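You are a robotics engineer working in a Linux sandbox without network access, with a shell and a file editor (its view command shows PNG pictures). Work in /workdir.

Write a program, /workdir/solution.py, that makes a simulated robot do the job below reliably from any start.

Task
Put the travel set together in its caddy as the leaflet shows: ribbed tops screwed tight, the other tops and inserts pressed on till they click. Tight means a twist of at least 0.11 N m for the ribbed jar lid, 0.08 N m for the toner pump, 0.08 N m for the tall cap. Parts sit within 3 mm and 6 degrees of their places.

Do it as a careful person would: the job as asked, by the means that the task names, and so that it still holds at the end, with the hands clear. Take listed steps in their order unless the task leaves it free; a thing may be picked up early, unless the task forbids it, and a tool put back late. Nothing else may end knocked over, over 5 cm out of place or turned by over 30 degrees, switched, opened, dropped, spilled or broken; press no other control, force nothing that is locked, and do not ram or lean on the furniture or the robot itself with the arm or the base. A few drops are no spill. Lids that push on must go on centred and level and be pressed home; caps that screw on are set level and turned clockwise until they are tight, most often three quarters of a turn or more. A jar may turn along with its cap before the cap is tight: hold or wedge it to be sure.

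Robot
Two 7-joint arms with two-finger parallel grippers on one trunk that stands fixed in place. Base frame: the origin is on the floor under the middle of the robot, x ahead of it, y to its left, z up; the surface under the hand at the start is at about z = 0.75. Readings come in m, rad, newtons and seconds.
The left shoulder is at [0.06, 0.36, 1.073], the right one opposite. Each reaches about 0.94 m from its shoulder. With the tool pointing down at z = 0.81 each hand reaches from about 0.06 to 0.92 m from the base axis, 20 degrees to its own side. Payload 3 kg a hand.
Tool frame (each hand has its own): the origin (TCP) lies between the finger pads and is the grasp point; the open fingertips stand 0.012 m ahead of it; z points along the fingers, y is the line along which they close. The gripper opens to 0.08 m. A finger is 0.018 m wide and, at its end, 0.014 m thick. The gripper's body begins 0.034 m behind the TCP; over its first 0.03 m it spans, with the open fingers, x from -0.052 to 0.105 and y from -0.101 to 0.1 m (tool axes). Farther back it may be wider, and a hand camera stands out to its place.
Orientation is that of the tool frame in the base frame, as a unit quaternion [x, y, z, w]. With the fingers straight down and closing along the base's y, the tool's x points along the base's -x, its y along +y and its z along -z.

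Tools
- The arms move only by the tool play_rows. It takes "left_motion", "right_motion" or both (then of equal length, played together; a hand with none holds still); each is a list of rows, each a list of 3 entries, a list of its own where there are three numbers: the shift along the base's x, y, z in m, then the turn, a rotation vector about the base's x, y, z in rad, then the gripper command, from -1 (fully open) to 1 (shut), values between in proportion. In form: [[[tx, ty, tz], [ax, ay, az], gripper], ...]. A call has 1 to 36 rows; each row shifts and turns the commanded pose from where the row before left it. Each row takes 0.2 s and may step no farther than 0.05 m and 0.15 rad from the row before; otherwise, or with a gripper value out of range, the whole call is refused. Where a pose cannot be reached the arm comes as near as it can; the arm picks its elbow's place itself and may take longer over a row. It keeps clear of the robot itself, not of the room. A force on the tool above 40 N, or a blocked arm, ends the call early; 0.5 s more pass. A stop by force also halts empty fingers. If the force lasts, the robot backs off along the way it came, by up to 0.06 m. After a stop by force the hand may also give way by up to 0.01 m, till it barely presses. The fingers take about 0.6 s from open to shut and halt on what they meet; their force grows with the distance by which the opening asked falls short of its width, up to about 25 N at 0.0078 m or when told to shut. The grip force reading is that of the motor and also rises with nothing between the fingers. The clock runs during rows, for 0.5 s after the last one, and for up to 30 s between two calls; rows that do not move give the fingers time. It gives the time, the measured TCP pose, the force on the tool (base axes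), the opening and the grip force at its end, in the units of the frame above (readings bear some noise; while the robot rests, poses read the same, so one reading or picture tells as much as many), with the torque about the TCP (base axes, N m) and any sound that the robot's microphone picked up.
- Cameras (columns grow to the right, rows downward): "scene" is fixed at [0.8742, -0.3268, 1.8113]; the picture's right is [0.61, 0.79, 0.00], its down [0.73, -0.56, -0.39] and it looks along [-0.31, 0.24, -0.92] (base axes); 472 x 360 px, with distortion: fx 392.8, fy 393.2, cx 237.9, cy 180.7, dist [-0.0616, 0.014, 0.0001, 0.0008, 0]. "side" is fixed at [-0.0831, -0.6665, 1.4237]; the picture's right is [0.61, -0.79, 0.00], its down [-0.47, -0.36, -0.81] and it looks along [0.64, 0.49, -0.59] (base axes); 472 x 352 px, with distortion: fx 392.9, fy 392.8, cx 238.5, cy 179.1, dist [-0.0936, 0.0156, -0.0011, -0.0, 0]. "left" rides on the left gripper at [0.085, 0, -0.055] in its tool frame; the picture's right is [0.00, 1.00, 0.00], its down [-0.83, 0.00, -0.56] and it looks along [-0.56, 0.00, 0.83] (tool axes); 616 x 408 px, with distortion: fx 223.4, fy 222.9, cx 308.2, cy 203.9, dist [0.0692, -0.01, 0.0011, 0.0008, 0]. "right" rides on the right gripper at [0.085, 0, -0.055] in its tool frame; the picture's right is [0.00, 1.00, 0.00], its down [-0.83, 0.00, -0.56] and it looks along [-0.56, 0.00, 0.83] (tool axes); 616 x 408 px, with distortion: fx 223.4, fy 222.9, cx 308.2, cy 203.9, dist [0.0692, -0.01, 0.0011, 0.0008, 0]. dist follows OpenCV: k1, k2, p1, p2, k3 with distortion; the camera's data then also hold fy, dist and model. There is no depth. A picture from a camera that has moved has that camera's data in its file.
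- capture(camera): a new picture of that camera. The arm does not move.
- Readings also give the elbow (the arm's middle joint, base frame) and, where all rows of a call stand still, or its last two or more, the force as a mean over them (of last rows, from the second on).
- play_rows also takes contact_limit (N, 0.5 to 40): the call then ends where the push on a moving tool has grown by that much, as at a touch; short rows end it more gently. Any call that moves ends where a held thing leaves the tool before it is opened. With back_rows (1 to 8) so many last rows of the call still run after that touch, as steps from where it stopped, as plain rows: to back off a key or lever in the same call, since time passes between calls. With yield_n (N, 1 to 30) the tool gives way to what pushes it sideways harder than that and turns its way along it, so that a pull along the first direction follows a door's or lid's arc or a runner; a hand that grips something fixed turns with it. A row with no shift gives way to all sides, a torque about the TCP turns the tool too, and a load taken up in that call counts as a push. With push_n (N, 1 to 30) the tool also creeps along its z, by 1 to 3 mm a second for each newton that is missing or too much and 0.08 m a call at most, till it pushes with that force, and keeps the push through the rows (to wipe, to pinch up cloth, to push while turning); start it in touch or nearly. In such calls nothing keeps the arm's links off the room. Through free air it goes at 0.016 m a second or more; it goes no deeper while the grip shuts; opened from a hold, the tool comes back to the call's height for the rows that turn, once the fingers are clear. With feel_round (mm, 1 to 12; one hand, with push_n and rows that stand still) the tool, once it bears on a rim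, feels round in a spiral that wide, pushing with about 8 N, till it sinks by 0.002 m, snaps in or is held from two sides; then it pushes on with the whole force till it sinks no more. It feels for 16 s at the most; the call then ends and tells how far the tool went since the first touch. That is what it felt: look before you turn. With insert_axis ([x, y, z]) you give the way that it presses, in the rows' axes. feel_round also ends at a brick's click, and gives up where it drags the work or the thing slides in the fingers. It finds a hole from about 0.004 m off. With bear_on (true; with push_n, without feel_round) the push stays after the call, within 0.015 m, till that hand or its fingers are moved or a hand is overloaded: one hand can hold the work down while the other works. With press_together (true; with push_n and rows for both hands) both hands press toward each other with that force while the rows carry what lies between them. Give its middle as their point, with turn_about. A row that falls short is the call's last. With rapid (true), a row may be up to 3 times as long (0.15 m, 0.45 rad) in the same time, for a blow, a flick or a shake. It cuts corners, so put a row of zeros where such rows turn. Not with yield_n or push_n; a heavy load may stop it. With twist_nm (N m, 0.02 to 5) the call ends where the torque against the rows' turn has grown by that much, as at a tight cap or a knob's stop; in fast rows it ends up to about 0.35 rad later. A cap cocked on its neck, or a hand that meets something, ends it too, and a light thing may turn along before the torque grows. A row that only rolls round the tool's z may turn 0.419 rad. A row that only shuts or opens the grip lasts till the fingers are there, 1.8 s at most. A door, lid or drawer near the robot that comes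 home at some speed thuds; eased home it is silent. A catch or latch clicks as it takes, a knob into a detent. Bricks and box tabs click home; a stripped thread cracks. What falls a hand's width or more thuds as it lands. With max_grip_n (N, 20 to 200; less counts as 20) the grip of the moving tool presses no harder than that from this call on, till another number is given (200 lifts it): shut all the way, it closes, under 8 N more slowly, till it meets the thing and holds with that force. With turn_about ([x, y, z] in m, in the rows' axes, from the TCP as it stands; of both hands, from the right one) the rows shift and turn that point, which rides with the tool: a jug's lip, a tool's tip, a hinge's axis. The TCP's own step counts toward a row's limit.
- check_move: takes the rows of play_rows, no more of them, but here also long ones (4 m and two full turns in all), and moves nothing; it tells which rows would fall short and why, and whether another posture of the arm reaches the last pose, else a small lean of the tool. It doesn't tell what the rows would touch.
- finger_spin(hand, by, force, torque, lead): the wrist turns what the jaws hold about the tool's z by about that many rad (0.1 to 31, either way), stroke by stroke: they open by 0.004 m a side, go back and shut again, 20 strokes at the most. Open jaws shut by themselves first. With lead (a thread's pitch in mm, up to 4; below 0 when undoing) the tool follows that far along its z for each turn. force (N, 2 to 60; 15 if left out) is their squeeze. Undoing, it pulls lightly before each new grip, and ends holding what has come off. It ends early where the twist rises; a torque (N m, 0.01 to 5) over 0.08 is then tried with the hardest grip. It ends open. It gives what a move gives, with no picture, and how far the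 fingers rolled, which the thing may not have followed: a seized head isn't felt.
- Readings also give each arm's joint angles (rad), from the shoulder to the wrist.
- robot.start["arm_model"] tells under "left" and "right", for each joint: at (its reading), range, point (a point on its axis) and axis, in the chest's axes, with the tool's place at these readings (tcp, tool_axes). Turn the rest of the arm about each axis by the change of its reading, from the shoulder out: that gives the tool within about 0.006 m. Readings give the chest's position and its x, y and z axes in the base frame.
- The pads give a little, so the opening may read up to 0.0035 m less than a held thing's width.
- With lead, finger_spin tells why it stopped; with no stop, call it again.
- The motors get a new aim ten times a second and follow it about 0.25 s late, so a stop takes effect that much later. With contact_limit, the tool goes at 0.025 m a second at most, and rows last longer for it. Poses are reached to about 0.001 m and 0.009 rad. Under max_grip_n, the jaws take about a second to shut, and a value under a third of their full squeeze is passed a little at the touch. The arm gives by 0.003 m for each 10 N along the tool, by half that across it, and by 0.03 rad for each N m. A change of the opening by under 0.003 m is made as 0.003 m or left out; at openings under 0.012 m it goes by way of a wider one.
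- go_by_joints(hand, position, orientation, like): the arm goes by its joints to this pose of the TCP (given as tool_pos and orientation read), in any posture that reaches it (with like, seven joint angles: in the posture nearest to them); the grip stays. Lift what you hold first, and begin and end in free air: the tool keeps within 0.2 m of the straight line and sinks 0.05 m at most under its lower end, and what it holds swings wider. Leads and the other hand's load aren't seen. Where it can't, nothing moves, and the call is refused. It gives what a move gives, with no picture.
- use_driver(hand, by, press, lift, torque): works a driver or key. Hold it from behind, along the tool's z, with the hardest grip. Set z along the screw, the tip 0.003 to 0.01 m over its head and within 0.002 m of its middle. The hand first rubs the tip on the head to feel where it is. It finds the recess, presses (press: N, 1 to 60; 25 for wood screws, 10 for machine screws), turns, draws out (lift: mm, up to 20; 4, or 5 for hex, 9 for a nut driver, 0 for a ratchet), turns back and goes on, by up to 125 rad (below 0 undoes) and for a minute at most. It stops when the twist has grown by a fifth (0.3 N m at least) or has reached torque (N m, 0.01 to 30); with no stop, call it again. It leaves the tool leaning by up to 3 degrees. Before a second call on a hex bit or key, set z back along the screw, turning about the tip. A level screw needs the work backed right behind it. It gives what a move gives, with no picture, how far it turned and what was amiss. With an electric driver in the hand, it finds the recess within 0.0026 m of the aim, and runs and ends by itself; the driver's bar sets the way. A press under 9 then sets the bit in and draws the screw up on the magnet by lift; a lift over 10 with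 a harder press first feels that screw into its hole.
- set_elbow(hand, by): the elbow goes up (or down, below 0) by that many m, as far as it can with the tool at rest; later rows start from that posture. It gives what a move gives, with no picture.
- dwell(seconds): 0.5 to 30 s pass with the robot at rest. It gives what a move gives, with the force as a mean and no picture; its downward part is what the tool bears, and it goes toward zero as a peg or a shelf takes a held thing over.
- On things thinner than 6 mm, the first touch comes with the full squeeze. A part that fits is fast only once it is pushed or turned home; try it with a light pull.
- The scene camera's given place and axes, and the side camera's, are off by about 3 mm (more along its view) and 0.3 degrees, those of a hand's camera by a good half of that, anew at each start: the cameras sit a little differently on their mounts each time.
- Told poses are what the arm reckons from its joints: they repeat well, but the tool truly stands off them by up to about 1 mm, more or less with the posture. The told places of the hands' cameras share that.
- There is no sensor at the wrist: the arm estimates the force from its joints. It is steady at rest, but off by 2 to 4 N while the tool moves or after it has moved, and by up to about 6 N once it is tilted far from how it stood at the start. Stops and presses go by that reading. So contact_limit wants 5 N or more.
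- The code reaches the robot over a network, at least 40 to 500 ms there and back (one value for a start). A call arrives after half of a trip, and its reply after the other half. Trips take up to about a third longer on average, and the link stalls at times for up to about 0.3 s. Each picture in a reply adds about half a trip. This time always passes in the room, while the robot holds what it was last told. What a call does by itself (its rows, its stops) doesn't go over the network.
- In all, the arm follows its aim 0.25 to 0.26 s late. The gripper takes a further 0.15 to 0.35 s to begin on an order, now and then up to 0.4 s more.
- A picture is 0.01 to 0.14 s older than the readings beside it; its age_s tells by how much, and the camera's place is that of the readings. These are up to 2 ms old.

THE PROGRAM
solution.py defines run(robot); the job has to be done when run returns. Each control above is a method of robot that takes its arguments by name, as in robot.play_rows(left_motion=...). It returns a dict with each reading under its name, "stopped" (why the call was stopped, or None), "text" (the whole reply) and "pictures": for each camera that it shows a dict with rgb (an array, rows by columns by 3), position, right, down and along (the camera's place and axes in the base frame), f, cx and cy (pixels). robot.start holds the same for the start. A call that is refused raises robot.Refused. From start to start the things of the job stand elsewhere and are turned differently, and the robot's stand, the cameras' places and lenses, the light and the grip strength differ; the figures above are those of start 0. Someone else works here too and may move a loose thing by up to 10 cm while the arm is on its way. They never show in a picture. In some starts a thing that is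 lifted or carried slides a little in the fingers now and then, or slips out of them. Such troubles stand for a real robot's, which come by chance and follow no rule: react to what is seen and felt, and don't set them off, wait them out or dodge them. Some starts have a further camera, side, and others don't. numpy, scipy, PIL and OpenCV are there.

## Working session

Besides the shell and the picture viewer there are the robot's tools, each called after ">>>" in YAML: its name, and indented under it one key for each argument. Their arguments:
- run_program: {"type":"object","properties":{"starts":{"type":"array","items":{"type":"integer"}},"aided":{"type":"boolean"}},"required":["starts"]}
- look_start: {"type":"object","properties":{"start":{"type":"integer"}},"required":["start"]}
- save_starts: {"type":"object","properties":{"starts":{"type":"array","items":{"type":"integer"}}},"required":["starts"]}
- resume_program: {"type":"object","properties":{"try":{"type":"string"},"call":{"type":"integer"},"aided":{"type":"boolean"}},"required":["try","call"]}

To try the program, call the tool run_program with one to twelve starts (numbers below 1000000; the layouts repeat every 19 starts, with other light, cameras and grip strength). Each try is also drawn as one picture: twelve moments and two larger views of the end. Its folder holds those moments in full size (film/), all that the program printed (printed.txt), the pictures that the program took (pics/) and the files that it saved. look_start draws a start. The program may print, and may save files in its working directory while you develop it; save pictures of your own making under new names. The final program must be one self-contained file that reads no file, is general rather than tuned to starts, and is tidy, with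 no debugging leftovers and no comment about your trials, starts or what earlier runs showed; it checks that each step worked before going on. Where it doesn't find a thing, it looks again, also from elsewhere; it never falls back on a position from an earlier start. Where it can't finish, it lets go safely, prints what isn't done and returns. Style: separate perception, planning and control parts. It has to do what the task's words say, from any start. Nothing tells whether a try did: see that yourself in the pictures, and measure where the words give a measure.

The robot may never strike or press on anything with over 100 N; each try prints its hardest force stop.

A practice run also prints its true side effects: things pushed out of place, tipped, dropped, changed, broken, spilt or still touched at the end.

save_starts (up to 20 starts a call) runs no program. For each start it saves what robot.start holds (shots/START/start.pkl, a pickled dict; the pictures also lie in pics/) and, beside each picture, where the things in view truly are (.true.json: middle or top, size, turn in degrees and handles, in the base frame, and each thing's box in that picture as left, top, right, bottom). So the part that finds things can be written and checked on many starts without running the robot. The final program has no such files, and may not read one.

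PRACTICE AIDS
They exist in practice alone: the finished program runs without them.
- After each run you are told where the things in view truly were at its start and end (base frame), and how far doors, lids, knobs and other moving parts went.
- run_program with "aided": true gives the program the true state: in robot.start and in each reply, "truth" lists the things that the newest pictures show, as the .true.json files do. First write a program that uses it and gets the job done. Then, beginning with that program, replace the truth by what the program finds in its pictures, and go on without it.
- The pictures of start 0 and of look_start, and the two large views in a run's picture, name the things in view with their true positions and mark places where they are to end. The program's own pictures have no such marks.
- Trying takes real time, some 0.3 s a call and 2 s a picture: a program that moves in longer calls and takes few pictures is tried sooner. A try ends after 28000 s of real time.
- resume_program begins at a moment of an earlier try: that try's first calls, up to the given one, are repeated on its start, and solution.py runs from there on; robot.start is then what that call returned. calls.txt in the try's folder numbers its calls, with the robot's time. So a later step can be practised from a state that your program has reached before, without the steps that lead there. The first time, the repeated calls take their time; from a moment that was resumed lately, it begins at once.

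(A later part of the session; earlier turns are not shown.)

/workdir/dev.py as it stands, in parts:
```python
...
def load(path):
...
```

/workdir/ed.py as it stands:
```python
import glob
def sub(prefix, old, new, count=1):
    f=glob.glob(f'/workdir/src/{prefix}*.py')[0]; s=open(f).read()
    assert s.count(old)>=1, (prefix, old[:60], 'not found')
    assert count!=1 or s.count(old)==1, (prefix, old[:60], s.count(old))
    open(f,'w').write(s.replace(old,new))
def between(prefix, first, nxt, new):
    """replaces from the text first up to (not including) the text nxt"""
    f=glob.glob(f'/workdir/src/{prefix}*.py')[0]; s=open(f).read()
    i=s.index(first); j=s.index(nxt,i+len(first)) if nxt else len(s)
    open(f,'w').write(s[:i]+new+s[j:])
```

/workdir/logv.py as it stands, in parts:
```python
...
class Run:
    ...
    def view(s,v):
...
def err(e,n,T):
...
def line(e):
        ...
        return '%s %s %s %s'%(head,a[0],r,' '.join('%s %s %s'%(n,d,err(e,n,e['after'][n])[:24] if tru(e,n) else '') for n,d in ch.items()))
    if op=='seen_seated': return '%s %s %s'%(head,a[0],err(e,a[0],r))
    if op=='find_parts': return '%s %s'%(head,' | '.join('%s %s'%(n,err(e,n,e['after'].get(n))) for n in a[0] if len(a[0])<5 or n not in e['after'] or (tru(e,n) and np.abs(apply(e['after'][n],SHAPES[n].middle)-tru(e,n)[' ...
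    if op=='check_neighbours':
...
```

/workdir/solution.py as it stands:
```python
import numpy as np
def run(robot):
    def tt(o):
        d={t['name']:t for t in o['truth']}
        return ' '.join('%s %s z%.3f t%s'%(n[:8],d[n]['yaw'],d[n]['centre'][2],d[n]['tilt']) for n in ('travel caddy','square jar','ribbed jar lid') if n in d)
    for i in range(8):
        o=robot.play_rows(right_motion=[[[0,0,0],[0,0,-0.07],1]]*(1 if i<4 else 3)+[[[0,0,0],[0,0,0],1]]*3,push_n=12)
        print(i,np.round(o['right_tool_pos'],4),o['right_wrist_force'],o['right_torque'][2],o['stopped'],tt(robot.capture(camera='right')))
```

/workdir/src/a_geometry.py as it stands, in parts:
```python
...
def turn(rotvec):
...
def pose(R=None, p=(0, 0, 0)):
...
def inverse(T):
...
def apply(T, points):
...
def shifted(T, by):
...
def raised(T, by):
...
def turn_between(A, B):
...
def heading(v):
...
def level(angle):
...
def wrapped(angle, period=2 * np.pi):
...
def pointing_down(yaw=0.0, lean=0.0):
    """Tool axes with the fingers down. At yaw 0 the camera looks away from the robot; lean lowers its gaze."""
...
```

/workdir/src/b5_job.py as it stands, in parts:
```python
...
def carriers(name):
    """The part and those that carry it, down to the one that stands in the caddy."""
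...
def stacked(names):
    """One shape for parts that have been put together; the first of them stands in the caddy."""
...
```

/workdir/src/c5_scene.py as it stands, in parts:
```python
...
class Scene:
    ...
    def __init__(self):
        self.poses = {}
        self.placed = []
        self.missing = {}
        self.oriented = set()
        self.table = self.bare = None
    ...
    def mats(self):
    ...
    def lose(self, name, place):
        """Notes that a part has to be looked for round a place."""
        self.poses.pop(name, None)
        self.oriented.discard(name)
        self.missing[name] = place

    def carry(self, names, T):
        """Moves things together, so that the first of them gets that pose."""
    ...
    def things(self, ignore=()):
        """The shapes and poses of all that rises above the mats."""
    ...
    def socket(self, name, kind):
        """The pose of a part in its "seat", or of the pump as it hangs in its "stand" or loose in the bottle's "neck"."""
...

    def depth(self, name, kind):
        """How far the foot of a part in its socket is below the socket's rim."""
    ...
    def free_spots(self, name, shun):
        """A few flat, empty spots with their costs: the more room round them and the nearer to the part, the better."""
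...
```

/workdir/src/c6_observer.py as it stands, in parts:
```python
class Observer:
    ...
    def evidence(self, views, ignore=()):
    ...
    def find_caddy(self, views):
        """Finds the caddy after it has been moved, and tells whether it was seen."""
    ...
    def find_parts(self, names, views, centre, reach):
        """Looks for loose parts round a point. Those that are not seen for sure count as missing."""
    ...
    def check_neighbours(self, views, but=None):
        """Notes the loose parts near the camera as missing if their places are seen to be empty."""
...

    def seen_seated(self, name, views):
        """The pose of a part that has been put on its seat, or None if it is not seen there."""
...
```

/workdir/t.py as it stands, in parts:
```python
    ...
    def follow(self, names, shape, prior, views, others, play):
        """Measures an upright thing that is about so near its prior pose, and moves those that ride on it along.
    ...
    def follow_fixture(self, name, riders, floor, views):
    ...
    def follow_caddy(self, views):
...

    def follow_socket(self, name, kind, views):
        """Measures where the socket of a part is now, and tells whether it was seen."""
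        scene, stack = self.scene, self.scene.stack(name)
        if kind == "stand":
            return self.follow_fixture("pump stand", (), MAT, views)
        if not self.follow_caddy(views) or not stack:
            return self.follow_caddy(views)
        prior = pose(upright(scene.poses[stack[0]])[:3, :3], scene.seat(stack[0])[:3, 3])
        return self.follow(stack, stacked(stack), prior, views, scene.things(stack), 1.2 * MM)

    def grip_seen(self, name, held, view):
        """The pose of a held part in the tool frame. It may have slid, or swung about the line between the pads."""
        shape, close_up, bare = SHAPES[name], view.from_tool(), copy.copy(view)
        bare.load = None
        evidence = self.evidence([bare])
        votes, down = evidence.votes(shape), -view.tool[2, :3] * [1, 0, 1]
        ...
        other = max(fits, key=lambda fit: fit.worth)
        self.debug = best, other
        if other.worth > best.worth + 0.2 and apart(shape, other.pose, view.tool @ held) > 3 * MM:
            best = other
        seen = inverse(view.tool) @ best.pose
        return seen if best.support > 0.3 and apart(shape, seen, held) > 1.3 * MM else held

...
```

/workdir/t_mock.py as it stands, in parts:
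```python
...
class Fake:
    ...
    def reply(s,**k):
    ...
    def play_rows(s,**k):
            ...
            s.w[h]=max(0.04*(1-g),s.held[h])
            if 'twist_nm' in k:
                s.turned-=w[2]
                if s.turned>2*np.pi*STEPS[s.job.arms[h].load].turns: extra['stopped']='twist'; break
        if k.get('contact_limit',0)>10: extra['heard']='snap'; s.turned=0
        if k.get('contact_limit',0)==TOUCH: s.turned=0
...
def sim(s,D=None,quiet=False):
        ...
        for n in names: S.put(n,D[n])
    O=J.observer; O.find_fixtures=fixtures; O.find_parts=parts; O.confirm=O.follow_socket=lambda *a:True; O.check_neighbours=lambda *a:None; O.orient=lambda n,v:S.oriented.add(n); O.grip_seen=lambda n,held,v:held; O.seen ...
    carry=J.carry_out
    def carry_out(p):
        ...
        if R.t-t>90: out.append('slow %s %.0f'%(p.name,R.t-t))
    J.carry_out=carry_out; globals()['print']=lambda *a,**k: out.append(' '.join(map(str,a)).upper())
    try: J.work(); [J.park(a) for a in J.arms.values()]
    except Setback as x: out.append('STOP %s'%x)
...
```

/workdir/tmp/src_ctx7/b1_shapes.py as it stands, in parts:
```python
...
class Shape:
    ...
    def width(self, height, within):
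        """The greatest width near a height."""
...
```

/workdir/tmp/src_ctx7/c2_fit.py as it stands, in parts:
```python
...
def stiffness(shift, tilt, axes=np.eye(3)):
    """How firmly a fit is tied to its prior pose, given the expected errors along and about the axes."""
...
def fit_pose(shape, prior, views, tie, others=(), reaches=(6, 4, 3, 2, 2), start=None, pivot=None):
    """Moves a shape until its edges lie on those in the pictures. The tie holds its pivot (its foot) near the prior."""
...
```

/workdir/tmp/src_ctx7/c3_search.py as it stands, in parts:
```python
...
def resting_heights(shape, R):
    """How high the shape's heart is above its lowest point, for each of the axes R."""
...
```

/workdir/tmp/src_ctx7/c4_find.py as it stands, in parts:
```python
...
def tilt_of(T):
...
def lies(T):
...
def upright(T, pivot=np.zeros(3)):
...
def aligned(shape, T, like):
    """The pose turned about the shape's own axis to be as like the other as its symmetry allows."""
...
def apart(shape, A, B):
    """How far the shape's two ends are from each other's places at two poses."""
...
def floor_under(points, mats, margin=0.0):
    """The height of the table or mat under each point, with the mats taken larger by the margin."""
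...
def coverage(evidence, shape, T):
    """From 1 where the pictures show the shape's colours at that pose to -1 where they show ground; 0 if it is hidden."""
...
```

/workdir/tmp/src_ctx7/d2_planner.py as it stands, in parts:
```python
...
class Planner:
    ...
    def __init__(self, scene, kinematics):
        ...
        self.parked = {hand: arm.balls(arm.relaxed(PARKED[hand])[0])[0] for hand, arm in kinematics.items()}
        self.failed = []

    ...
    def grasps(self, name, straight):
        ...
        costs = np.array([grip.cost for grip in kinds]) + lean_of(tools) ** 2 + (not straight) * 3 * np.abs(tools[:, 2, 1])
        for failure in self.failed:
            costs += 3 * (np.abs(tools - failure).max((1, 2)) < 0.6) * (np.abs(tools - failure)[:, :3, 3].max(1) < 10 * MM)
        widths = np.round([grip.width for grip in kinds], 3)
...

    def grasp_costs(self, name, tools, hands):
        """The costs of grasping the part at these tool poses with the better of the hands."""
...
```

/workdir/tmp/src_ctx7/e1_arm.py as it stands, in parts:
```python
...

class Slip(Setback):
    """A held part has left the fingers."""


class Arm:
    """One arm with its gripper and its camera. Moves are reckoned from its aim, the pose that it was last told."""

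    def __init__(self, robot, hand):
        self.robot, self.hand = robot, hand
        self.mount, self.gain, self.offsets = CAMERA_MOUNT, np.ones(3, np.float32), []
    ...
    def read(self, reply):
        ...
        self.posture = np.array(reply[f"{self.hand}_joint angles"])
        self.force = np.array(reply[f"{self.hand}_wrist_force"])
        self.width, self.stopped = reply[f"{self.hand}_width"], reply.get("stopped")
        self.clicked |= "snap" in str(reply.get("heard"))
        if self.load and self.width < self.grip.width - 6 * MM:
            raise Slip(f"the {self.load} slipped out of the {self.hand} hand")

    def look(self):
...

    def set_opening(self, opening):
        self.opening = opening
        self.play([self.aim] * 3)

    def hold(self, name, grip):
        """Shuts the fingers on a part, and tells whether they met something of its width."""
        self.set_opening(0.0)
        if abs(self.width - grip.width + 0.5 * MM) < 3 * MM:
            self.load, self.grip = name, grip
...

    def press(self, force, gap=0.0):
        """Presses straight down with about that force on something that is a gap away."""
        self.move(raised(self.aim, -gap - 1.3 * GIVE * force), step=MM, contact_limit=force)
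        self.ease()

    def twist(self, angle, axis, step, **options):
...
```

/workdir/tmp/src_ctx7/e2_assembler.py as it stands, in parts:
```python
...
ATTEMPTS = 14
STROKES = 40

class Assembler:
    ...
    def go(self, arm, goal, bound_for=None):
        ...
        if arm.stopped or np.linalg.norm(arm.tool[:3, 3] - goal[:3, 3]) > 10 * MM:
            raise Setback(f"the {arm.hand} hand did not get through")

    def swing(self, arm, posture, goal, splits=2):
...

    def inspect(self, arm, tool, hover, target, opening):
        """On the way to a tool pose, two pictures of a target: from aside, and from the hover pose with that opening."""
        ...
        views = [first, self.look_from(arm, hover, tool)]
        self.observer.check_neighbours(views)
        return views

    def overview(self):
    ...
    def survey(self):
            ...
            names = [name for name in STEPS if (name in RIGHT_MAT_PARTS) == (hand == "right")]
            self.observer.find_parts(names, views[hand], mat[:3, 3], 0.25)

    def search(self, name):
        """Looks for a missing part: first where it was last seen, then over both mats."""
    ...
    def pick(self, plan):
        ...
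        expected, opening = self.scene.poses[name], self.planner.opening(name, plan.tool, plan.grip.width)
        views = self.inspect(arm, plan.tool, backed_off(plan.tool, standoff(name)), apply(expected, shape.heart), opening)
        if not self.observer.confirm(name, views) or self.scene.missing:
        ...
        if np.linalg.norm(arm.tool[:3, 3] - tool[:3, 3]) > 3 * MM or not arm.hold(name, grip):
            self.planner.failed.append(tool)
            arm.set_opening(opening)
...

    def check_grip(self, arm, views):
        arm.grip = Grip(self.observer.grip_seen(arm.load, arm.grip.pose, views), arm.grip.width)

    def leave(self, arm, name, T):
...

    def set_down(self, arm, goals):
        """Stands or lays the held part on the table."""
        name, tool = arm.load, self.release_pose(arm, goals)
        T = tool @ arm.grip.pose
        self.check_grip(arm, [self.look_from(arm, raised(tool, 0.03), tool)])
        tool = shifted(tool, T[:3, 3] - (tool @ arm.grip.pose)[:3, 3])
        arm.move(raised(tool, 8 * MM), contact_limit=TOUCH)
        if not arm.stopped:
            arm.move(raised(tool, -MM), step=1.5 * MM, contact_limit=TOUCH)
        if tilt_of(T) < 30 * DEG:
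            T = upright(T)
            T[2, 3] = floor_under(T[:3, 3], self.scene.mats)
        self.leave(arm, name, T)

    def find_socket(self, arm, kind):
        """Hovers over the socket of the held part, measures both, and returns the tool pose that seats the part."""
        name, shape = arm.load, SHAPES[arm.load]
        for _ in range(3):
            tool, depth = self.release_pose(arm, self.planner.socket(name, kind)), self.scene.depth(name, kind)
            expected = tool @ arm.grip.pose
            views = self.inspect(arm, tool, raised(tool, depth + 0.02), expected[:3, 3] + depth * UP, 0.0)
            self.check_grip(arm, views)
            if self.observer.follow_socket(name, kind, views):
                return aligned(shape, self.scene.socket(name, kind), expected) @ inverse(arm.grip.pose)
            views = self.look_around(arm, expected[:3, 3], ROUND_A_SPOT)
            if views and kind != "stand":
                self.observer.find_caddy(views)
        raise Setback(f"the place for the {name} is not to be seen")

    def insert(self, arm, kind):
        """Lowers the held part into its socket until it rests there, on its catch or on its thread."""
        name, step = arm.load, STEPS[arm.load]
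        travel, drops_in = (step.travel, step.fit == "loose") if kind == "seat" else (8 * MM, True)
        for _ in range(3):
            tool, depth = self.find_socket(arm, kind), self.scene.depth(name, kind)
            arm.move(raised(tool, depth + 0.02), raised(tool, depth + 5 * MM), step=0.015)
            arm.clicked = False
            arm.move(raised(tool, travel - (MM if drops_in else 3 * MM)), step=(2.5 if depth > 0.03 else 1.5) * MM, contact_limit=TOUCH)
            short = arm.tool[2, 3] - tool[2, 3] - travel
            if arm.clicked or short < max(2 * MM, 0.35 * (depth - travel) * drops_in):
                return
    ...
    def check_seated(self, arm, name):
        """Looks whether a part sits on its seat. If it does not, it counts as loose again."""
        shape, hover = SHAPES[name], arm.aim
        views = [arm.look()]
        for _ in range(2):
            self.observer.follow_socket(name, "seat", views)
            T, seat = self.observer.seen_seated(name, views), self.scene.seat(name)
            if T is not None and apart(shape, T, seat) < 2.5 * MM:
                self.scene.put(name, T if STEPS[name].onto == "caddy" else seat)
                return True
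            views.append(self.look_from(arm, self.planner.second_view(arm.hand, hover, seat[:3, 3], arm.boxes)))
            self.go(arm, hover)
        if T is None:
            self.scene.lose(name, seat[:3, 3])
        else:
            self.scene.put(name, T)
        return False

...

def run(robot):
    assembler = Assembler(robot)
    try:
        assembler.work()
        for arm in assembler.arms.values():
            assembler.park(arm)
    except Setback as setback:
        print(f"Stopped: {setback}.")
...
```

View /workdir/start0/pics/000_scene.png

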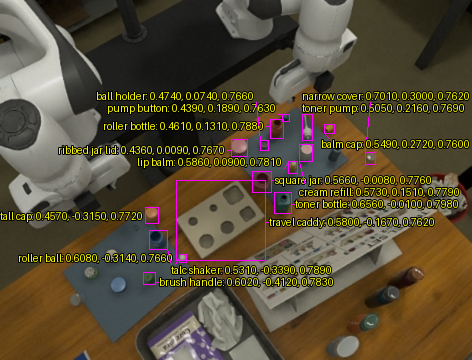

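```bash
cd /workdir && cat src/c3_search.py | sed -n 1,125p; python logv.py 29_13 2>&1 | grep -n "screw_on" 
```

```text
MAT_COLOUR = np.array([88.0, 102.0, 105.0])
STRAY = 0.05


def colour_gain(views):
    """The factors that bring a camera's colours to those of the table of materials, judged by the mat."""
    colours = np.vstack([cv2.blur(view.rgb, (3, 3))[20:260:4, ::4].reshape(-1, 3) for view in views]).astype(float)
    r, g, b = np.log(colours + 4).T
    wood = np.median(g[(r - g > 0.25) & (g - b > 0.6)])
    mat = (b - r > 0.03) & (b - r < 0.5) & (g - r > 0.03) & (np.abs(b - g) < 0.2) & (np.abs(g - wood) < 0.35)
    return (MAT_COLOUR / np.median(colours[mat], 0)).astype(np.float32)


def likeness(tones, material):
    """The density of the material's tones at each pixel's tone."""
    total = 0
    for cloud in np.array(MATERIALS[material]) / 100:
        (a, b, c), spread = cloud[6:], cloud[3:6]
        whiten = np.linalg.inv(np.linalg.cholesky(np.array([[1, a, b], [a, 1, c], [b, c, 1]]) * np.outer(spread, spread)))
        squares = cv2.transform(tones, np.c_[whiten, -whiten @ cloud[:3]]) ** 2
        fall = 1 + cv2.transform(squares, np.full((1, 3), 0.2))
        total = total + np.float32(0.07 * np.linalg.det(whiten) / len(MATERIALS[material])) / (fall * fall) ** 2
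    return total


def raster(area, cell, border=0.0):
    """A grid of places that covers a convex polygon and a border round it, and which of them lie in the polygon."""
    low, high = area.min(0) - border, area.max(0) + border
    grid = np.dstack(np.meshgrid(*map(np.arange, low, high, [cell, cell]), indexing="ij"))
    corners = np.round((area - low) / cell).astype(np.int32)[:, ::-1]
    return grid, cv2.fillConvexPoly(np.zeros(grid.shape[:2], np.uint8), corners, 1) > 0


def around(point, reach, table=None):
    """A rectangle round a point, as far as it is on the table."""
    area = np.asarray(point)[:2] + np.array([[-1, -1], [1, -1], [1, 1], [-1, 1]]) * reach
    if table is not None:
        size, common = cv2.intersectConvexConvex(area.astype(np.float32), table.astype(np.float32))
        return common[:, 0].astype(float) if size > 0 else area
    return area


def by_rays(view, test):
    """A test of the camera's rays, made on a coarse grid and spread over the whole picture."""
    rows, columns = view.rgb.shape[:2]
    grid = np.dstack(np.meshgrid(np.arange(4, columns, 8), np.arange(4, rows, 8)))
    passed = test(view.rays(grid)).reshape(grid.shape[:2]).astype(np.float32)
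    return cv2.resize(passed, (columns, rows), interpolation=cv2.INTER_NEAREST)


def view_depth(view):
    """How far each pixel sees: not at all on the gripper and at the picture's border, else far."""
    depth = 9 * by_rays(view, lambda rays: ~behind_fingers(view, view.eye + rays))
    depth[:4] = depth[-1] = depth[:, 0] = depth[:, -1] = 0
    return depth


def looks_onto(view, table):
    """1 for the pixels whose rays meet the table top, else 0."""
    sides = np.roll(table, -1, 0) - table

    def test(rays):
        offsets = (view.eye + rays * (TABLE - view.eye[2]) / np.minimum(rays[:, 2:], -1e-3))[:, None, :2] - table
        turns = sides[:, 0] * offsets[..., 1] - sides[:, 1] * offsets[..., 0]
        return (turns > 0).all(1) | (turns < 0).all(1)
    return by_rays(view, test)


def find_table(views):
    """The outline of the wooden table top, as far as the pictures show it."""
    grid, _ = raster(around([0.55, 0], np.array([0.6, 0.9])), 6 * MM)
    places, total = np.dstack([grid, np.full(grid.shape[:2], TABLE)]), 0
    for view in views:
        seen = in_sight(view, places.reshape(-1, 3)).reshape(grid.shape[:2])
        total = total + seen * np.where(likeness(sample(view.tones, view.project(places)), "wood") > 10 * STRAY, 1, -0.3)
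    wood = cv2.morphologyEx((total > 0).astype(np.uint8), cv2.MORPH_OPEN, np.ones((5, 5)))
    return cv2.approxPolyDP(cv2.convexHull(grid[wood > 0].astype(np.float32)), 4 * MM, True)[:, 0].astype(float)


class Evidence:
    """What some pictures say about where a thing is, beyond what the table and the known things explain."""

    def __init__(self, views, table, ground=("wood", "mat")):
        self.views = views
        self.ground = [STRAY + sum(likeness(view.tones, material) for material in ground) for view in views]
        self.depth = [view_depth(view) for view in views]
        self.unclaimed = [looks_onto(view, table).astype(np.float32) for view in views]

    def explain(self, shape, T):
        """Takes a known thing into account: it claims the pixels that look like it and hides what is behind it."""
        cloud = apply(T, shape.cloud)
        for view, ground, depth, unclaimed in zip(self.views, self.ground, self.depth, self.unclaimed):
            ahead = (cloud - view.eye) @ view.camera[:3, 2] > 10 * MM
            if ahead.sum() < 3:
                continue
            outline = cv2.convexHull(np.round(view.project(cloud[ahead])).astype(np.int32))
            inside = cv2.dilate(cv2.fillConvexPoly(np.zeros(depth.shape, np.uint8), outline, 1), np.ones((3, 3))) > 0
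            if inside.any():
                own = sum(likeness(view.tones[inside][None], material)[0] for material, _ in shape.paint)
                unclaimed[inside] *= 3 * own < ground[inside]
                away = np.linalg.norm(apply(T, shape.heart) - view.eye) + max(0.0, 2 * (shape.reach - 50 * MM))
                depth[inside] = np.minimum(depth[inside], away + 0.5 * shape.half_width)

    def votes(self, shape):
        """For each view and material of the shape: from -1 (ground) to 1 (that material) for each pixel.

        Stray colours say nothing against a mat, since things stand on it."""
        found = [np.array([likeness(view.tones, material) for material, _ in shape.paint]) for view in self.views]
        if shape is SHAPES["mat"]:
            found = [own + STRAY for own in found]
        return [np.minimum((own - ground) / (own + ground), unclaimed)
                for own, ground, unclaimed in zip(found, self.ground, self.unclaimed)]

    def lookup(self, k, points):
        """The pixels of points in view k, whether they are in sight, and the unit vectors to its eye."""
        view, depth = self.views[k], self.depth[k]
        pixels = (view.project(points) + 0.5).astype(np.int32)
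        u, v = np.clip(pixels[..., 0], 0, depth.shape[1] - 1), np.clip(pixels[..., 1], 0, depth.shape[0] - 1)
        sight = view.eye - points
        away = np.sqrt(np.einsum("...i,...i", sight, sight))
        return u, v, away < depth[v, u], sight / away[..., None]

    def score(self, shape, votes, R, hearts, swell=1.0):
64:163 t282 screw_on ['right', 'jar lid']  (26s)
```

```bash
cd /workdir && cp -r src tmp/src_ctx8 && cat > tmp/edit1.py <<'EOF'
import sys; sys.path.insert(0,'/workdir')
from ed import *
# ---------------- observer
sub('c6','''        self.debug = best, other
        if other.worth > best.worth + 0.2 and apart(shape, other.pose, view.tool @ held) > 3 * MM:''','''        if other.worth > best.worth + 0.2 and apart(shape, other.pose, view.tool @ held) > 4 * MM:''')
sub('c6','apart(shape, seen, held) > 1.3 * MM else held','apart(shape, seen, held) > 2 * MM else held')
between('c6','    def follow_socket(','    def grip_seen(','''    def follow_socket(self, name, kind, views):
        """Measures where the socket of a part is now, and tells whether it was seen."""
        scene, stack = self.scene, self.scene.stack(name)
        if kind == "stand":
            return self.follow_fixture("pump stand", (), MAT, views)
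        caddy_seen = self.follow_caddy(views)
        if not (stack and caddy_seen):
            return caddy_seen
        prior = pose(upright(scene.poses[stack[0]])[:3, :3], scene.seat(stack[0])[:3, 3])
        if self.follow(stack, stacked(stack), prior, views, scene.things(stack), 1.2 * MM):
            return True
        scene.carry(stack, prior)
        return coverage(self.evidence(views, ("caddy", *stack)), SHAPES[stack[0]], prior) > 0.2

''')
# ---------------- scene
sub('c5','''        self.placed = []
''','''        self.placed = []
        self.doubtful = []
''')
sub('c5','''        self.oriented.discard(name)
        self.missing[name] = place
''','''        self.oriented.discard(name)
        self.placed = [part for part in self.placed if part != name]
        self.missing[name] = place
''')
# ---------------- planner
sub('d2','''    def grasp_costs(self''','''    def rests_as_held(self, name, R):
        """Places to leave a part whose axes can only be turned about the vertical."""
        shape, spots = SHAPES[name], self.scene.free_spots(name, ())
        lift, turned = resting_heights(shape, R[None]) * UP, [turn(yaw * DEG * UP) @ R for yaw in range(0, 360, 45)]
        poses = np.reshape([pose(axes, spot + lift - axes @ shape.heart) for _, spot in spots for axes in turned], (-1, 4, 4))
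        return Goals("floor", poses, np.repeat([cost for cost, _ in spots], len(turned)))

    def grasp_costs(self''')
# ---------------- arm
between('e1','class Slip(','class Arm:','''class Slip(Setback):
    """A held part has left the fingers."""

    def __init__(self, name, place):
        super().__init__(f"the {name} slipped out of the fingers")
        self.name, self.place = name, place


''')
sub('e1','''        self.force = np.array(reply[f"{self.hand}_wrist_force"])
''','''        self.force, self.torque = np.array(reply[f"{self.hand}_wrist_force"]), np.array(reply[f"{self.hand}_torque"])
''')
sub('e1','''            raise Slip(f"the {self.load} slipped out of the {self.hand} hand")
''','''            name, self.load = self.load, None
            raise Slip(name, self.tool[:3, 3])
''')
sub('e1','''    def set_opening(self, opening):
        self.opening = opening
        self.play([self.aim] * 3)

    def hold(self, name, grip):
        """Shuts the fingers on a part, and tells whether they met something of its width."""
        self.set_opening(0.0)
''','''    def set_opening(self, opening, **options):
        self.opening = opening
        self.play([self.aim] * 3, **options)

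    def hold(self, name, grip):
        """Shuts the fingers on a part, and tells whether they met something of its width."""
        self.set_opening(0.0, max_grip_n=200)
''')
sub('e1','''    def press(self, force, gap=0.0):
        """Presses straight down with about that force on something that is a gap away."""
        self.move(raised(self.aim, -gap - 1.3 * GIVE * force), step=MM, contact_limit=force)
        self.ease()
''','''    def press(self, forces, bottom):
        """Presses straight down, to that height at most, with one force after the other until there is a click."""
        for force in forces:
            if not self.clicked:
                self.move(raised(self.aim, bottom - self.aim[2, 3] - 1.3 * GIVE * force), step=MM, contact_limit=force)
                self.ease()
''')
# ---------------- assembler
sub('e2','''            raise Setback(f"the {arm.hand} hand did not get through")
''','''            arm.move(raised(arm.aim, 0.03))
            raise Setback(f"the {arm.hand} hand did not get through")
''')
sub('e2','def inspect(self, arm, tool, hover, target, opening):','def inspect(self, arm, name, tool, hover, target, opening):')
sub('e2','''        self.observer.check_neighbours(views)
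        return views
''','''        self.observer.check_neighbours(views, name)
        return views
''')
sub('e2','self.inspect(arm, plan.tool,','self.inspect(arm, name, plan.tool,')
sub('e2','self.inspect(arm, tool,','self.inspect(arm, name, tool,')
sub('e2','''    def check_grip(self, arm, views):
        arm.grip = Grip(self.observer.grip_seen(arm.load, arm.grip.pose, views), arm.grip.width)
''','''    def check_grip(self, arm, view):
        arm.grip = Grip(self.observer.grip_seen(arm.load, arm.grip.pose, view), arm.grip.width)
''')
between('e2','    def set_down(','def run(robot)','''    def set_down(self, arm, goals):
        """Stands or lays the held part on the table."""
        name = arm.load
        for _ in range(2):
            grip, tool = arm.grip.pose, self.release_pose(arm, goals)
            self.check_grip(arm, self.look_from(arm, raised(tool, 0.03), tool))
            if turn_between(arm.grip.pose, grip) < 4 * DEG:
                break
        T = tool @ grip
        tool = shifted(tool, T[:3, 3] - (tool @ arm.grip.pose)[:3, 3])
        arm.move(raised(tool, 8 * MM), contact_limit=TOUCH)
        if not arm.stopped:
            arm.move(raised(tool, -MM), step=1.5 * MM, contact_limit=TOUCH)
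        if tilt_of(T) < 30 * DEG:
            T = upright(T)
            T[2, 3] = floor_under(T[:3, 3], self.scene.mats)
        self.leave(arm, name, T)

    def find_socket(self, arm, kind):
        """Hovers over the socket of the held part, measures both, and returns the tool pose that seats the part."""
        name, shape = arm.load, SHAPES[arm.load]
        for _ in range(4):
            grip, depth = arm.grip.pose, self.scene.depth(name, kind)
            tool = self.release_pose(arm, self.planner.socket(name, kind))
            expected = tool @ grip
            views = self.inspect(arm, name, tool, raised(tool, depth + 0.02), expected[:3, 3] + depth * UP, 0.0)
            self.check_grip(arm, views[-1])
            if self.observer.follow_socket(name, kind, views):
                if turn_between(arm.grip.pose, grip) < 6 * DEG:
                    return aligned(shape, self.scene.socket(name, kind), expected) @ inverse(arm.grip.pose)
            elif kind != "stand":
                self.observer.find_caddy(self.look_around(arm, expected[:3, 3], ROUND_A_SPOT) or views)
        for part in self.scene.stack(name) * (kind != "stand"):
            self.scene.lose(part, self.scene.poses[part][:3, 3])
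        raise Setback(f"the place for the {name} is not to be seen")

    def feel_in(self, arm, rest, overrun, tolerance, spread):
        """Lowers the held part to its rest, and tells how far short of that it stopped.

        While it stops on a rim, it is set down again a little to each side in turn."""
        for way in (None, 0, 180, 60, 240, 120, 300):
            goal = rest if way is None else shifted(rest, spread * level(heading(rest[:3, 0]) + way * DEG))
            if way is not None:
                above = raised(arm.aim, 1.5 * MM + max(GIVE * arm.force[2], 0))
                arm.move(above, raised(goal, above[2, 3] - goal[2, 3]))
            arm.move(raised(goal, -overrun), step=(2.5 if arm.aim[2, 3] > rest[2, 3] + 0.03 else 1.5) * MM, contact_limit=TOUCH)
            short = arm.tool[2, 3] - rest[2, 3]
            if arm.clicked or short < tolerance:
                break
        return short

    def insert(self, arm, kind):
        """Brings the held part into its socket until it rests there, on its catch or on its thread.

        Returns the height of the TCP at which the part is right home."""
        name, step = arm.load, STEPS[arm.load]
        travel, fit = (step.travel, step.fit) if kind == "seat" else (8 * MM, "loose")
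        for spread in (0.9 * MM, 1.7 * MM, 1.2 * MM):
            tool, depth = self.find_socket(arm, kind), self.scene.depth(name, kind)
            arm.move(raised(tool, depth + 0.02), raised(tool, depth + 5 * MM), step=0.015)
            arm.clicked = False
            overrun, tolerance = (MM, 0.35 * (depth - travel)) if fit == "loose" else (3 * MM, min(2 * MM, (depth - travel) / 2))
            short = self.feel_in(arm, raised(tool, travel), overrun, tolerance, spread)
            if fit == "click" and short >= tolerance:
                arm.press((12, 18), max(tool[2, 3], arm.tool[2, 3] - travel) - MM)
            if arm.clicked or short < tolerance:
                return tool[2, 3]
            arm.move(raised(arm.aim, tool[2, 3] + depth + 0.015 - arm.aim[2, 3]), step=0.015)
        raise Setback(f"the {name} does not go in")

    # Making fast

    def click_on(self, arm, name, home):
        """Presses a part home, first in the grip and then with the shut fingertips, and tells whether it clicked."""
        seat = self.scene.seat(name)
        arm.press((12, 19, 25), home - MM)
        self.leave(arm, name, seat)
        if not arm.clicked:
            tips = apply(seat, [0, 0, SHAPES[name].height]) + 12 * MM * UP
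            arm.set_opening(0.0)
            arm.move(pose(pointing_down(heading(-arm.tool[:3, 0])), tips + (STEPS[name].travel + 6 * MM) * UP), step=0.02)
            arm.press((25, 34), tips[2] - MM)
            arm.move(raised(arm.aim, 0.035))
        return arm.clicked

    def grip_seated(self, arm, name, foot):
        """Shuts the open fingers on a cap in the caddy whose foot is at that place."""
        tool = pose(pointing_down(heading(-arm.aim[:3, 0])), foot + STEPS[name].hold * UP)
        arm.move(raised(tool, max(arm.aim[2, 3] - tool[2, 3], 0)), tool, contact_limit=TOUCH + 1)
        if not arm.hold(name, standing_grips(name, True)[0]):
            arm.opening = STEPS[name].width + FINGER_PLAY
            arm.move(raised(arm.aim, standoff(name)), step=0.025)
            self.scene.lose(name, foot)
            raise Setback(f"the fingers lost the {name}")

    def screw_on(self, arm, name):
        """Turns a cap clockwise, stroke by stroke, and tells whether it was felt to come tight.

        A push keeps the caddy from turning along. Toward the thread's end the grip is eased and the steps are short:
        round a tight cap the fingers slip, so that the push makes them sink. A round bottle turns along instead, but
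        under a firm push only once the thread is at its end."""
        step, seat = STEPS[name], self.scene.seat(name)
        thread, axis, square = 2 * np.pi * step.turns, seat[:3, 3], SHAPES[step.onto].square
        ahead, behind = self.planner.turning_range(arm.hand, arm.posture, arm.tool, name)
        turned, wary_until, felt, tight = 0.0, 0.0, [], False
        for _ in range(STROKES):
            if tight or turned > thread + 150 * DEG:
                break
            if ahead < (10 if felt else 35) * DEG:
                arm.ease()
                arm.let_go()
                back = arm.twist(min(behind, max(thread - turned, 0) + 120 * DEG), axis, 0.14)
                self.grip_seated(arm, name, axis + step.travel * max(1 - turned / thread, 0) * UP)
                ahead, behind, felt = ahead + back, behind - back, []
            running = thread - 35 * DEG - turned
            if running > 10 * DEG and turned >= wary_until:
                done, felt = -arm.twist(-min(ahead, running), axis, 0.14, push_n=7, twist_nm=0.3), []
                wary_until = turned + done + 35 * DEG * bool(arm.stopped)
            elif square:
                done = -arm.twist(-10 * DEG, axis, 0.09, push_n=12, max_grip_n=24)
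                felt.append((arm.tool[2, 3], arm.torque[2]))
                heights, torques = np.transpose(felt[-3:])
                tight = len(felt) > 2 and (heights[0] - heights[-1] > 1.2 * MM or torques[1:].min() > 0.4)
            else:
                done = -arm.twist(-min(ahead, 100 * DEG), axis, 0.1, push_n=16)
            turned, ahead, behind = turned + done, ahead - done, behind + done
        self.leave(arm, name, seat)
        return tight and turned > thread - 60 * DEG

    def square_up(self, arm, name):
        """Turns a square bottle back to the middle of its well's play, by its cap."""
        for _ in range(3):
            self.observer.follow_socket(name, "seat", [arm.look()])
            bottle, seat = self.scene.poses[STEPS[name].onto], self.scene.seat(name)
            askew = wrapped(heading(bottle[:3, 0]) - heading(self.scene.poses["caddy"][:3, 0]), np.pi / 2)
            if abs(askew) < 2 * DEG:
                break
            self.grip_seated(arm, name, seat[:3, 3])
            arm.twist(-askew, seat[:3, 3], 0.03)
            self.leave(arm, name, seat)

    def look_at_seat(self, arm, name):
        """Looks at a part that has been put on its seat, if need be from a second side. Notes where it is."""
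        shape, hover = SHAPES[name], arm.aim
        views = [arm.look()]
        for again in (True, False):
            self.observer.follow_socket(name, "seat", views)
            T, seat = self.observer.seen_seated(name, views), self.scene.seat(name)
            if T is not None and apart(shape, T, seat) < 2.5 * MM:
                break
            if again:
                views.append(self.look_from(arm, self.planner.second_view(arm.hand, hover, seat[:3, 3], arm.boxes)))
                self.go(arm, hover)
        if T is None:
            self.scene.lose(name, seat[:3, 3])
        else:
            self.scene.put(name, T)

    def fasten(self, arm, name, home):
        """Lets the inserted part go or makes it fast. It counts as placed if it is heard, felt or seen to be so."""
        scene, step = self.scene, STEPS[name]
        if step.fit == "loose":
            self.leave(arm, name, scene.seat(name))
        sure = self.click_on(arm, name, home) if step.fit == "click" else step.fit == "screw" and self.screw_on(arm, name)
        if not sure:
            self.look_at_seat(arm, name)
            if step.fit == "screw" and scene.on_socket(name) and not scene.on_seat(name):
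                self.grip_seated(arm, name, scene.poses[name][:3, 3])
                sure = self.screw_on(arm, name)
            if not (scene.on_seat(name) if step.fit == "loose" else scene.on_socket(name)):
                raise Setback(f"the {name} is not in its place")
            if not sure and step.fit != "loose" and (step.fit == "click" or SHAPES[step.onto].square):
                scene.doubtful.append(name)
        if step.onto != "caddy":
            scene.put(name, scene.seat(name))
        scene.placed.append(name)
        if step.fit == "screw" and SHAPES[step.onto].square:
            self.square_up(arm, name)

    # The job

    def deliver(self, arm, goals):
        """Takes the held part to one of the goals."""
        name, kind = arm.load, goals.kind
        if kind == "floor":
            self.set_down(arm, goals)
        elif kind == "seat":
            self.fasten(arm, name, self.insert(arm, kind))
        else:
            self.insert(arm, kind)
            self.leave(arm, name, self.scene.socket(name, kind))

    def put_aside(self, arm, urgency):
        """Frees a hand. The part is put where it can well be taken anew; failing that, anywhere."""
        name = arm.load
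        as_held = self.planner.rests_as_held(name, (arm.aim @ arm.grip.pose)[:3, :3])
        for goals in itertools.chain(self.planner.rests(name) if urgency < 2 else (), [as_held] * (urgency < 3)):
            if self.planner.release(arm.hand, arm.posture, name, arm.grip, goals) is not None:
                return self.deliver(arm, goals)
        start = arm.aim
        arm.move(raised(start, TABLE - start[2, 3]), step=5 * MM, contact_limit=TOUCH)
        self.scene.lose(name, arm.tool[:3, 3])
        arm.ease()
        arm.let_go()
        arm.move(start)

    def free_hands(self):
        for arm, urgency in itertools.product(self.arms.values(), range(4)):
            if arm.load:
                self.attempt(self.put_aside, arm, urgency)

    def attempt(self, action, *arguments):
        """Does something that may meet with a setback, and returns its result, or None after a setback."""
        try:
            return action(*arguments)
        except Setback as setback:
            print(f"Setback: {setback}.")
            if isinstance(setback, Slip):
                self.scene.lose(setback.name, setback.place)

    def advance(self, name):
        """Does the next thing on the way to placing a part, and tells whether there is nothing left to try."""
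        scene = self.scene
        while scene.missing:
            self.search(next(iter(scene.missing)))
        plan = name in scene.poses and STEPS[name].onto in ("caddy", *scene.placed) and self.planner.next_move(name)
        if not plan:
            return True
        if SHAPES[plan.name].bore and lies(scene.poses[plan.name]) and plan.name not in scene.oriented:
            self.look_into(plan.name)
        else:
            arm = self.pick(plan)
            self.planner.tried.append(plan.tool)
            self.deliver(arm, plan.goals)
        return False

    def place(self, name):
        """Works on a part until it is in place, or there is nothing left to try."""
        if name not in self.scene.poses and name not in self.scene.missing:
            self.scene.lose(name, self.scene.mats[name in RIGHT_MAT_PARTS][:3, 3])
        for _ in range(ATTEMPTS):
            stuck = self.attempt(self.advance, name)
            self.free_hands()
            if stuck or name in self.scene.placed:
                break

    def work(self):
        """Places the parts in the leaflet's order, and then comes back to those that gave trouble."""
        if any(self.attempt(self.survey) for _ in range(2)):
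            for _, (name, step) in itertools.product(range(3), STEPS.items()):
                if name not in self.scene.placed and step.onto in ("caddy", *self.scene.placed):
                    self.place(name)

    def finish(self):
        """Lets go of what is still held, takes the hands away and reports."""
        self.free_hands()
        for arm in self.arms.values():
            self.attempt(self.park, arm)
        left_over = [name for name in STEPS if name not in self.scene.placed]
        if left_over:
            print(f"Not done: {', '.join(left_over)}.")
        if self.scene.doubtful:
            print(f"In place, but not sure to be fast: {', '.join(self.scene.doubtful)}.")
        if not left_over and not self.scene.doubtful:
            print("The travel set is complete.")


''')
between('e2','def run(robot)',None,'''def run(robot):
    assembler = Assembler(robot)
    try:
        assembler.work()
    finally:
        assembler.finish()
''')
sub('e2','''            self.observer.find_parts(names, views[hand], mat[:3, 3], 0.25)
''','''            self.observer.find_parts(names, views[hand], mat[:3, 3], 0.25)
        return True
''')
sub('e2','STROKES = 40','STROKES = 80')
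sub('e2','self.planner.failed.append(tool)','self.planner.tried.append(tool)')
sub('d2','self.failed = []','self.tried = []')
sub('d2','''        for failure in self.failed:
            costs += 3 * (np.abs(tools - failure).max((1, 2)) < 0.6) * (np.abs(tools - failure)[:, :3, 3].max(1) < 10 * MM)''','''        for earlier in self.tried:
            costs += 3 * (np.abs(tools - earlier).max((1, 2)) < 0.6) * (np.abs(tools - earlier)[:, :3, 3].max(1) < 10 * MM)''')
sub('c5','''    def depth(self, name, kind):''','''    def on_seat(self, name):
        return name in self.poses and apart(SHAPES[name], self.poses[name], self.seat(name)) < 2.5 * MM

    def on_socket(self, name):
        """Whether a part is on its seat, or about as high above it as its catch or its thread begins."""
        heights = np.linspace(0, STEPS[name].travel, 4) if name in self.poses else ()
        return any(apart(SHAPES[name], self.poses[name], raised(self.seat(name), height)) < 3 * MM for height in heights)

    def depth(self, name, kind):''')
sub('e2','''        shape, hover = SHAPES[name], arm.aim
        views = [arm.look()]
        for again in (True, False):
            self.observer.follow_socket(name, "seat", views)
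            T, seat = self.observer.seen_seated(name, views), self.scene.seat(name)
            if T is not None and apart(shape, T, seat) < 2.5 * MM:
                break
            if again:
                views.append(self.look_from(arm, self.planner.second_view(arm.hand, hover, seat[:3, 3], arm.boxes)))
                self.go(arm, hover)
        if T is None:
            self.scene.lose(name, seat[:3, 3])
        else:
            self.scene.put(name, T)
''','''        hover, views = arm.aim, [arm.look()]
        self.observer.measure_seated(name, views)
        if not self.scene.on_seat(name):
            aside = self.planner.second_view(arm.hand, hover, self.scene.seat(name)[:3, 3], arm.boxes)
            self.observer.measure_seated(name, [*views, self.look_from(arm, aside)])
            self.go(arm, hover)
''')
between('c6','    def seen_seated(',None,'''    def measure_seated(self, name, views):
        """Measures a part that has been put on its seat. If it is not seen there, it counts as missing."""
        scene, shape = self.scene, SHAPES[name]
        scene.put(name, scene.seat(name))
        self.follow_socket(name, "seat", views)
        seat = scene.seat(name)
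        fit = fit_pose(shape, seat, views, stiffness(2 * MM, [0.05, 0.05, 0.1]), scene.things((name,)), self.CLOSE)
        if fit.support + 0.3 * coverage(self.evidence(views, carriers(name)), shape, fit.pose) > 0.4:
            scene.put(name, fit.pose)
        else:
            scene.lose(name, seat[:3, 3])
''')
EOF
python tmp/edit1.py && cat > z_dev.py <<'EOF'


# ---- development only ----
import pickle, time, traceback, builtins
LOG, PICS, STATE = [], [0], {}
def print(*a):
    LOG.append(dict(op='print', t=STATE.get('t'), call=STATE.get('n'), args=(' '.join(map(str, a)),)))
def _plain(x):
    if isinstance(x, View): return ('view', x.index, x.hand, x.opening, x.tool, x.mount, x.gain, x.load and (x.load_name, x.load[1]))
    if isinstance(x, Shape): return 'shape'
    if isinstance(x, (list, tuple)): return type(x)(_plain(v) for v in x)
    if isinstance(x, (Arm,)): return x.hand
    if isinstance(x, Transfer): return ('plan', x.name, x.hand, x.tool, x.grip.pose, x.grip.width, x.goals.kind)
    if isinstance(x, Goals): return x.kind
    if isinstance(x, Exception): return str(x)
    return x
def _wrap(cls, name, scene=True):
    f = getattr(cls, name)
    def g(self, *a, **k):
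        S = self.scene; e = dict(op=name, t=STATE.get('t'), call=STATE.get('n'), args=_plain(a), before=dict(S.poses), placed=list(S.placed), truth=STATE.get('truth')); LOG.append(e); c = time.process_time()
        try:
            r = f(self, *a, **k); e['result'] = _plain(r); return r
        except Exception as x:
            e['error'] = repr(x); raise
        finally:
            e['after'] = dict(S.poses); e['cpu'] = time.process_time() - c; e['t1'] = STATE.get('t'); e['call1'] = STATE.get('n')
    setattr(cls, name, g)
for _n in [n for n in vars(Observer) if not n.startswith('_') and n not in ('evidence', 'CLOSE', 'follow', 'follow_fixture', 'follow_caddy') and callable(getattr(Observer, n))]: _wrap(Observer, _n)
for _n in ('pick', 'insert', 'feel_in', 'set_down', 'click_on', 'screw_on', 'square_up', 'search', 'find_socket', 'place', 'survey', 'put_aside', 'nudge'):
    if hasattr(Assembler, _n): _wrap(Assembler, _n)
_wrap(Planner, 'next_move')
_look = Arm.look
def look(self):
    v = _look(self); v.index = STATE['n']; v.load_name = self.load; return v
Arm.look = look
class Recorder:
    def __init__(s, robot): s.r = robot; s.start = robot.start; s.Refused = robot.Refused; STATE['n'] = 0
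    def __getattr__(s, name):
        def f(**k):
            e = dict(op='call', name=name, k=k); LOG.append(e)
            try: o = getattr(s.r, name)(**k)
            except s.Refused as x:
                e['refused'] = str(x); raise
            STATE['n'] += 1; STATE['t'] = o.get('time_s', STATE.get('t')); e['call'] = STATE['n']
            if o.get('truth'): STATE['truth'] = o['truth']
            e['reply'] = {a: b for a, b in o.items() if a not in ('pictures', 'arm_model')}
            return o
        return f
_run, _init = run, Assembler.__init__
def init(self, robot): _init(self, robot); STATE['job'] = self
Assembler.__init__ = init
def run(robot):
    try: _run(Recorder(robot))
    except Exception: print('CRASH', traceback.format_exc())
    S = STATE['job'].scene; said = [e['args'][0] for e in LOG if e['op'] == 'print']
    builtins.print('t=%.0f cpu=%.0f setbacks=%d %s' % (STATE['t'], time.process_time(), sum(s.startswith('Setback') for s in said), ' '.join(s[:90] for s in said if not s.startswith('Setback'))))
    pickle.dump(dict(log=LOG, table=S.table, bare=S.bare), open('log.pkl', 'wb'))
EOF
python - <<'EOF'
s=open('/workdir/logv.py').read()
s=s.replace("    if op=='seen_seated': return '%s %s %s'%(head,a[0],err(e,a[0],r))\n","    if op=='measure_seated': return '%s %s %s'%(head,a[0],err(e,a[0],e['after'].get(a[0])))\n    if op=='print': return '%s %s'%(head,a[0])\n    if op=='feel_in': return '%s short %s tol %.1f calls %d'%(head,r is not None and round(r*1000,1),a[3]*1000,e['call1']-e['call'])\n")
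open('/workdir/logv.py','w').write(s)
s=open('/workdir/t_mock.py').read()
s=s.replace("O.seen_seated=lambda n,v:S.seat(n)","O.measure_seated=lambda n,v:S.put(n,S.seat(n))")
s=s.replace("""            if 'twist_nm' in k:
                s.turned-=w[2]
                if s.turned>2*np.pi*STEPS[s.job.arms[h].load].turns: extra['stopped']='twist'; break
""","""            if 'push_n' in k:
                s.turned-=w[2]
                if s.turned>2*np.pi*STEPS[s.job.arms[h].load].turns: extra[h+'_torque']=[0,0,0.5]
""")
a=s.index("    carry=J.carry_out"); b=s.index("globals()['print']=")
s=s[:a]+"""    pick,deliver=J.pick,J.deliver; now={}
    def pick_(p):
        now.update(p=p,a=tilt_of(S.poses[p.name]),start=S.poses[p.name][:3,3],room=J.planner.room(p.tool[None],hull(p.grip.width+FINGER_PLAY,standoff(p.name)),(p.name,))[0],t=R.t); return pick(p)
    def deliver_(arm,goals):
        deliver(arm,goals); p=now['p']
        if goals.kind!='seat': out.append('%s:%s %.0f>%.0f%s w%.0f %.0fcm'%(p.name,p.hand[0],now['a']/DEG,tilt_of(S.poses[p.name])/DEG,goals.kind[0],p.grip.width*1000,100*np.linalg.norm(S.poses[p.name][:3,3]-now['start'])))
        if now['room']<2*MM: out.append('tight %s %.1f'%(p.name,now['room']*1000))
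        if R.t-now['t']>90: out.append('slow %s %.0f'%(p.name,R.t-now['t']))
    J.pick,J.deliver=pick_,deliver_; """+s[b:]
s=s.replace("try: J.work(); [J.park(a) for a in J.arms.values()]","try: J.work(); J.finish()")
open('/workdir/t_mock.py','w').write(s)
EOF
export OMP_NUM_THREADS=1 OPENBLAS_NUM_THREADS=1; (python t_mock.py 0 7 > tmp/o1 2>&1 & python t_mock.py 13 3 > tmp/o2 2>&1; wait); cat tmp/o1 tmp/o2 | cut -c1-700
```

```text
0 cpu 20 t 833 pics 108 jumps 7   balm cap:l 87>0f w20 5cm | toner pump:r 90>0s w27 16cm | THE TRAVEL SET IS COMPLETE.
7 cpu 23 t 911 pics 109 jumps 5   slow jar lid 125 | toner pump:l 89>90f w3 29cm | toner pump:r 90>0s w27 19cm | talc cap:r 0>0f w37 9cm | THE TRAVEL SET IS COMPLETE.
13 cpu 29 t 905 pics 118 jumps 15   brush handle:r 90>90f w54 34cm | brush handle:r 90>0f w23 11cm | brush head:r 0>0f w31 15cm | wide cover:r 0>0f w32 19cm | toner pump:l 91>90f w27 15cm | toner pump:r 90>0s w27 18cm | slow tall cap 91 | THE TRAVEL SET IS COMPLETE.
3 cpu 25 t 881 pics 111 jumps 10   toner pump:r 90>0s w27 3cm | narrow cover:l 91>90f w26 14cm | narrow cover:r 90>0f w26 10cm | THE TRAVEL SET IS COMPLETE.
```

```bash
cd /workdir && cat src/*.py z_dev.py > solution.py && python -c "import ast;ast.parse(open('solution.py').read())"
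```

```text
(no output)
```

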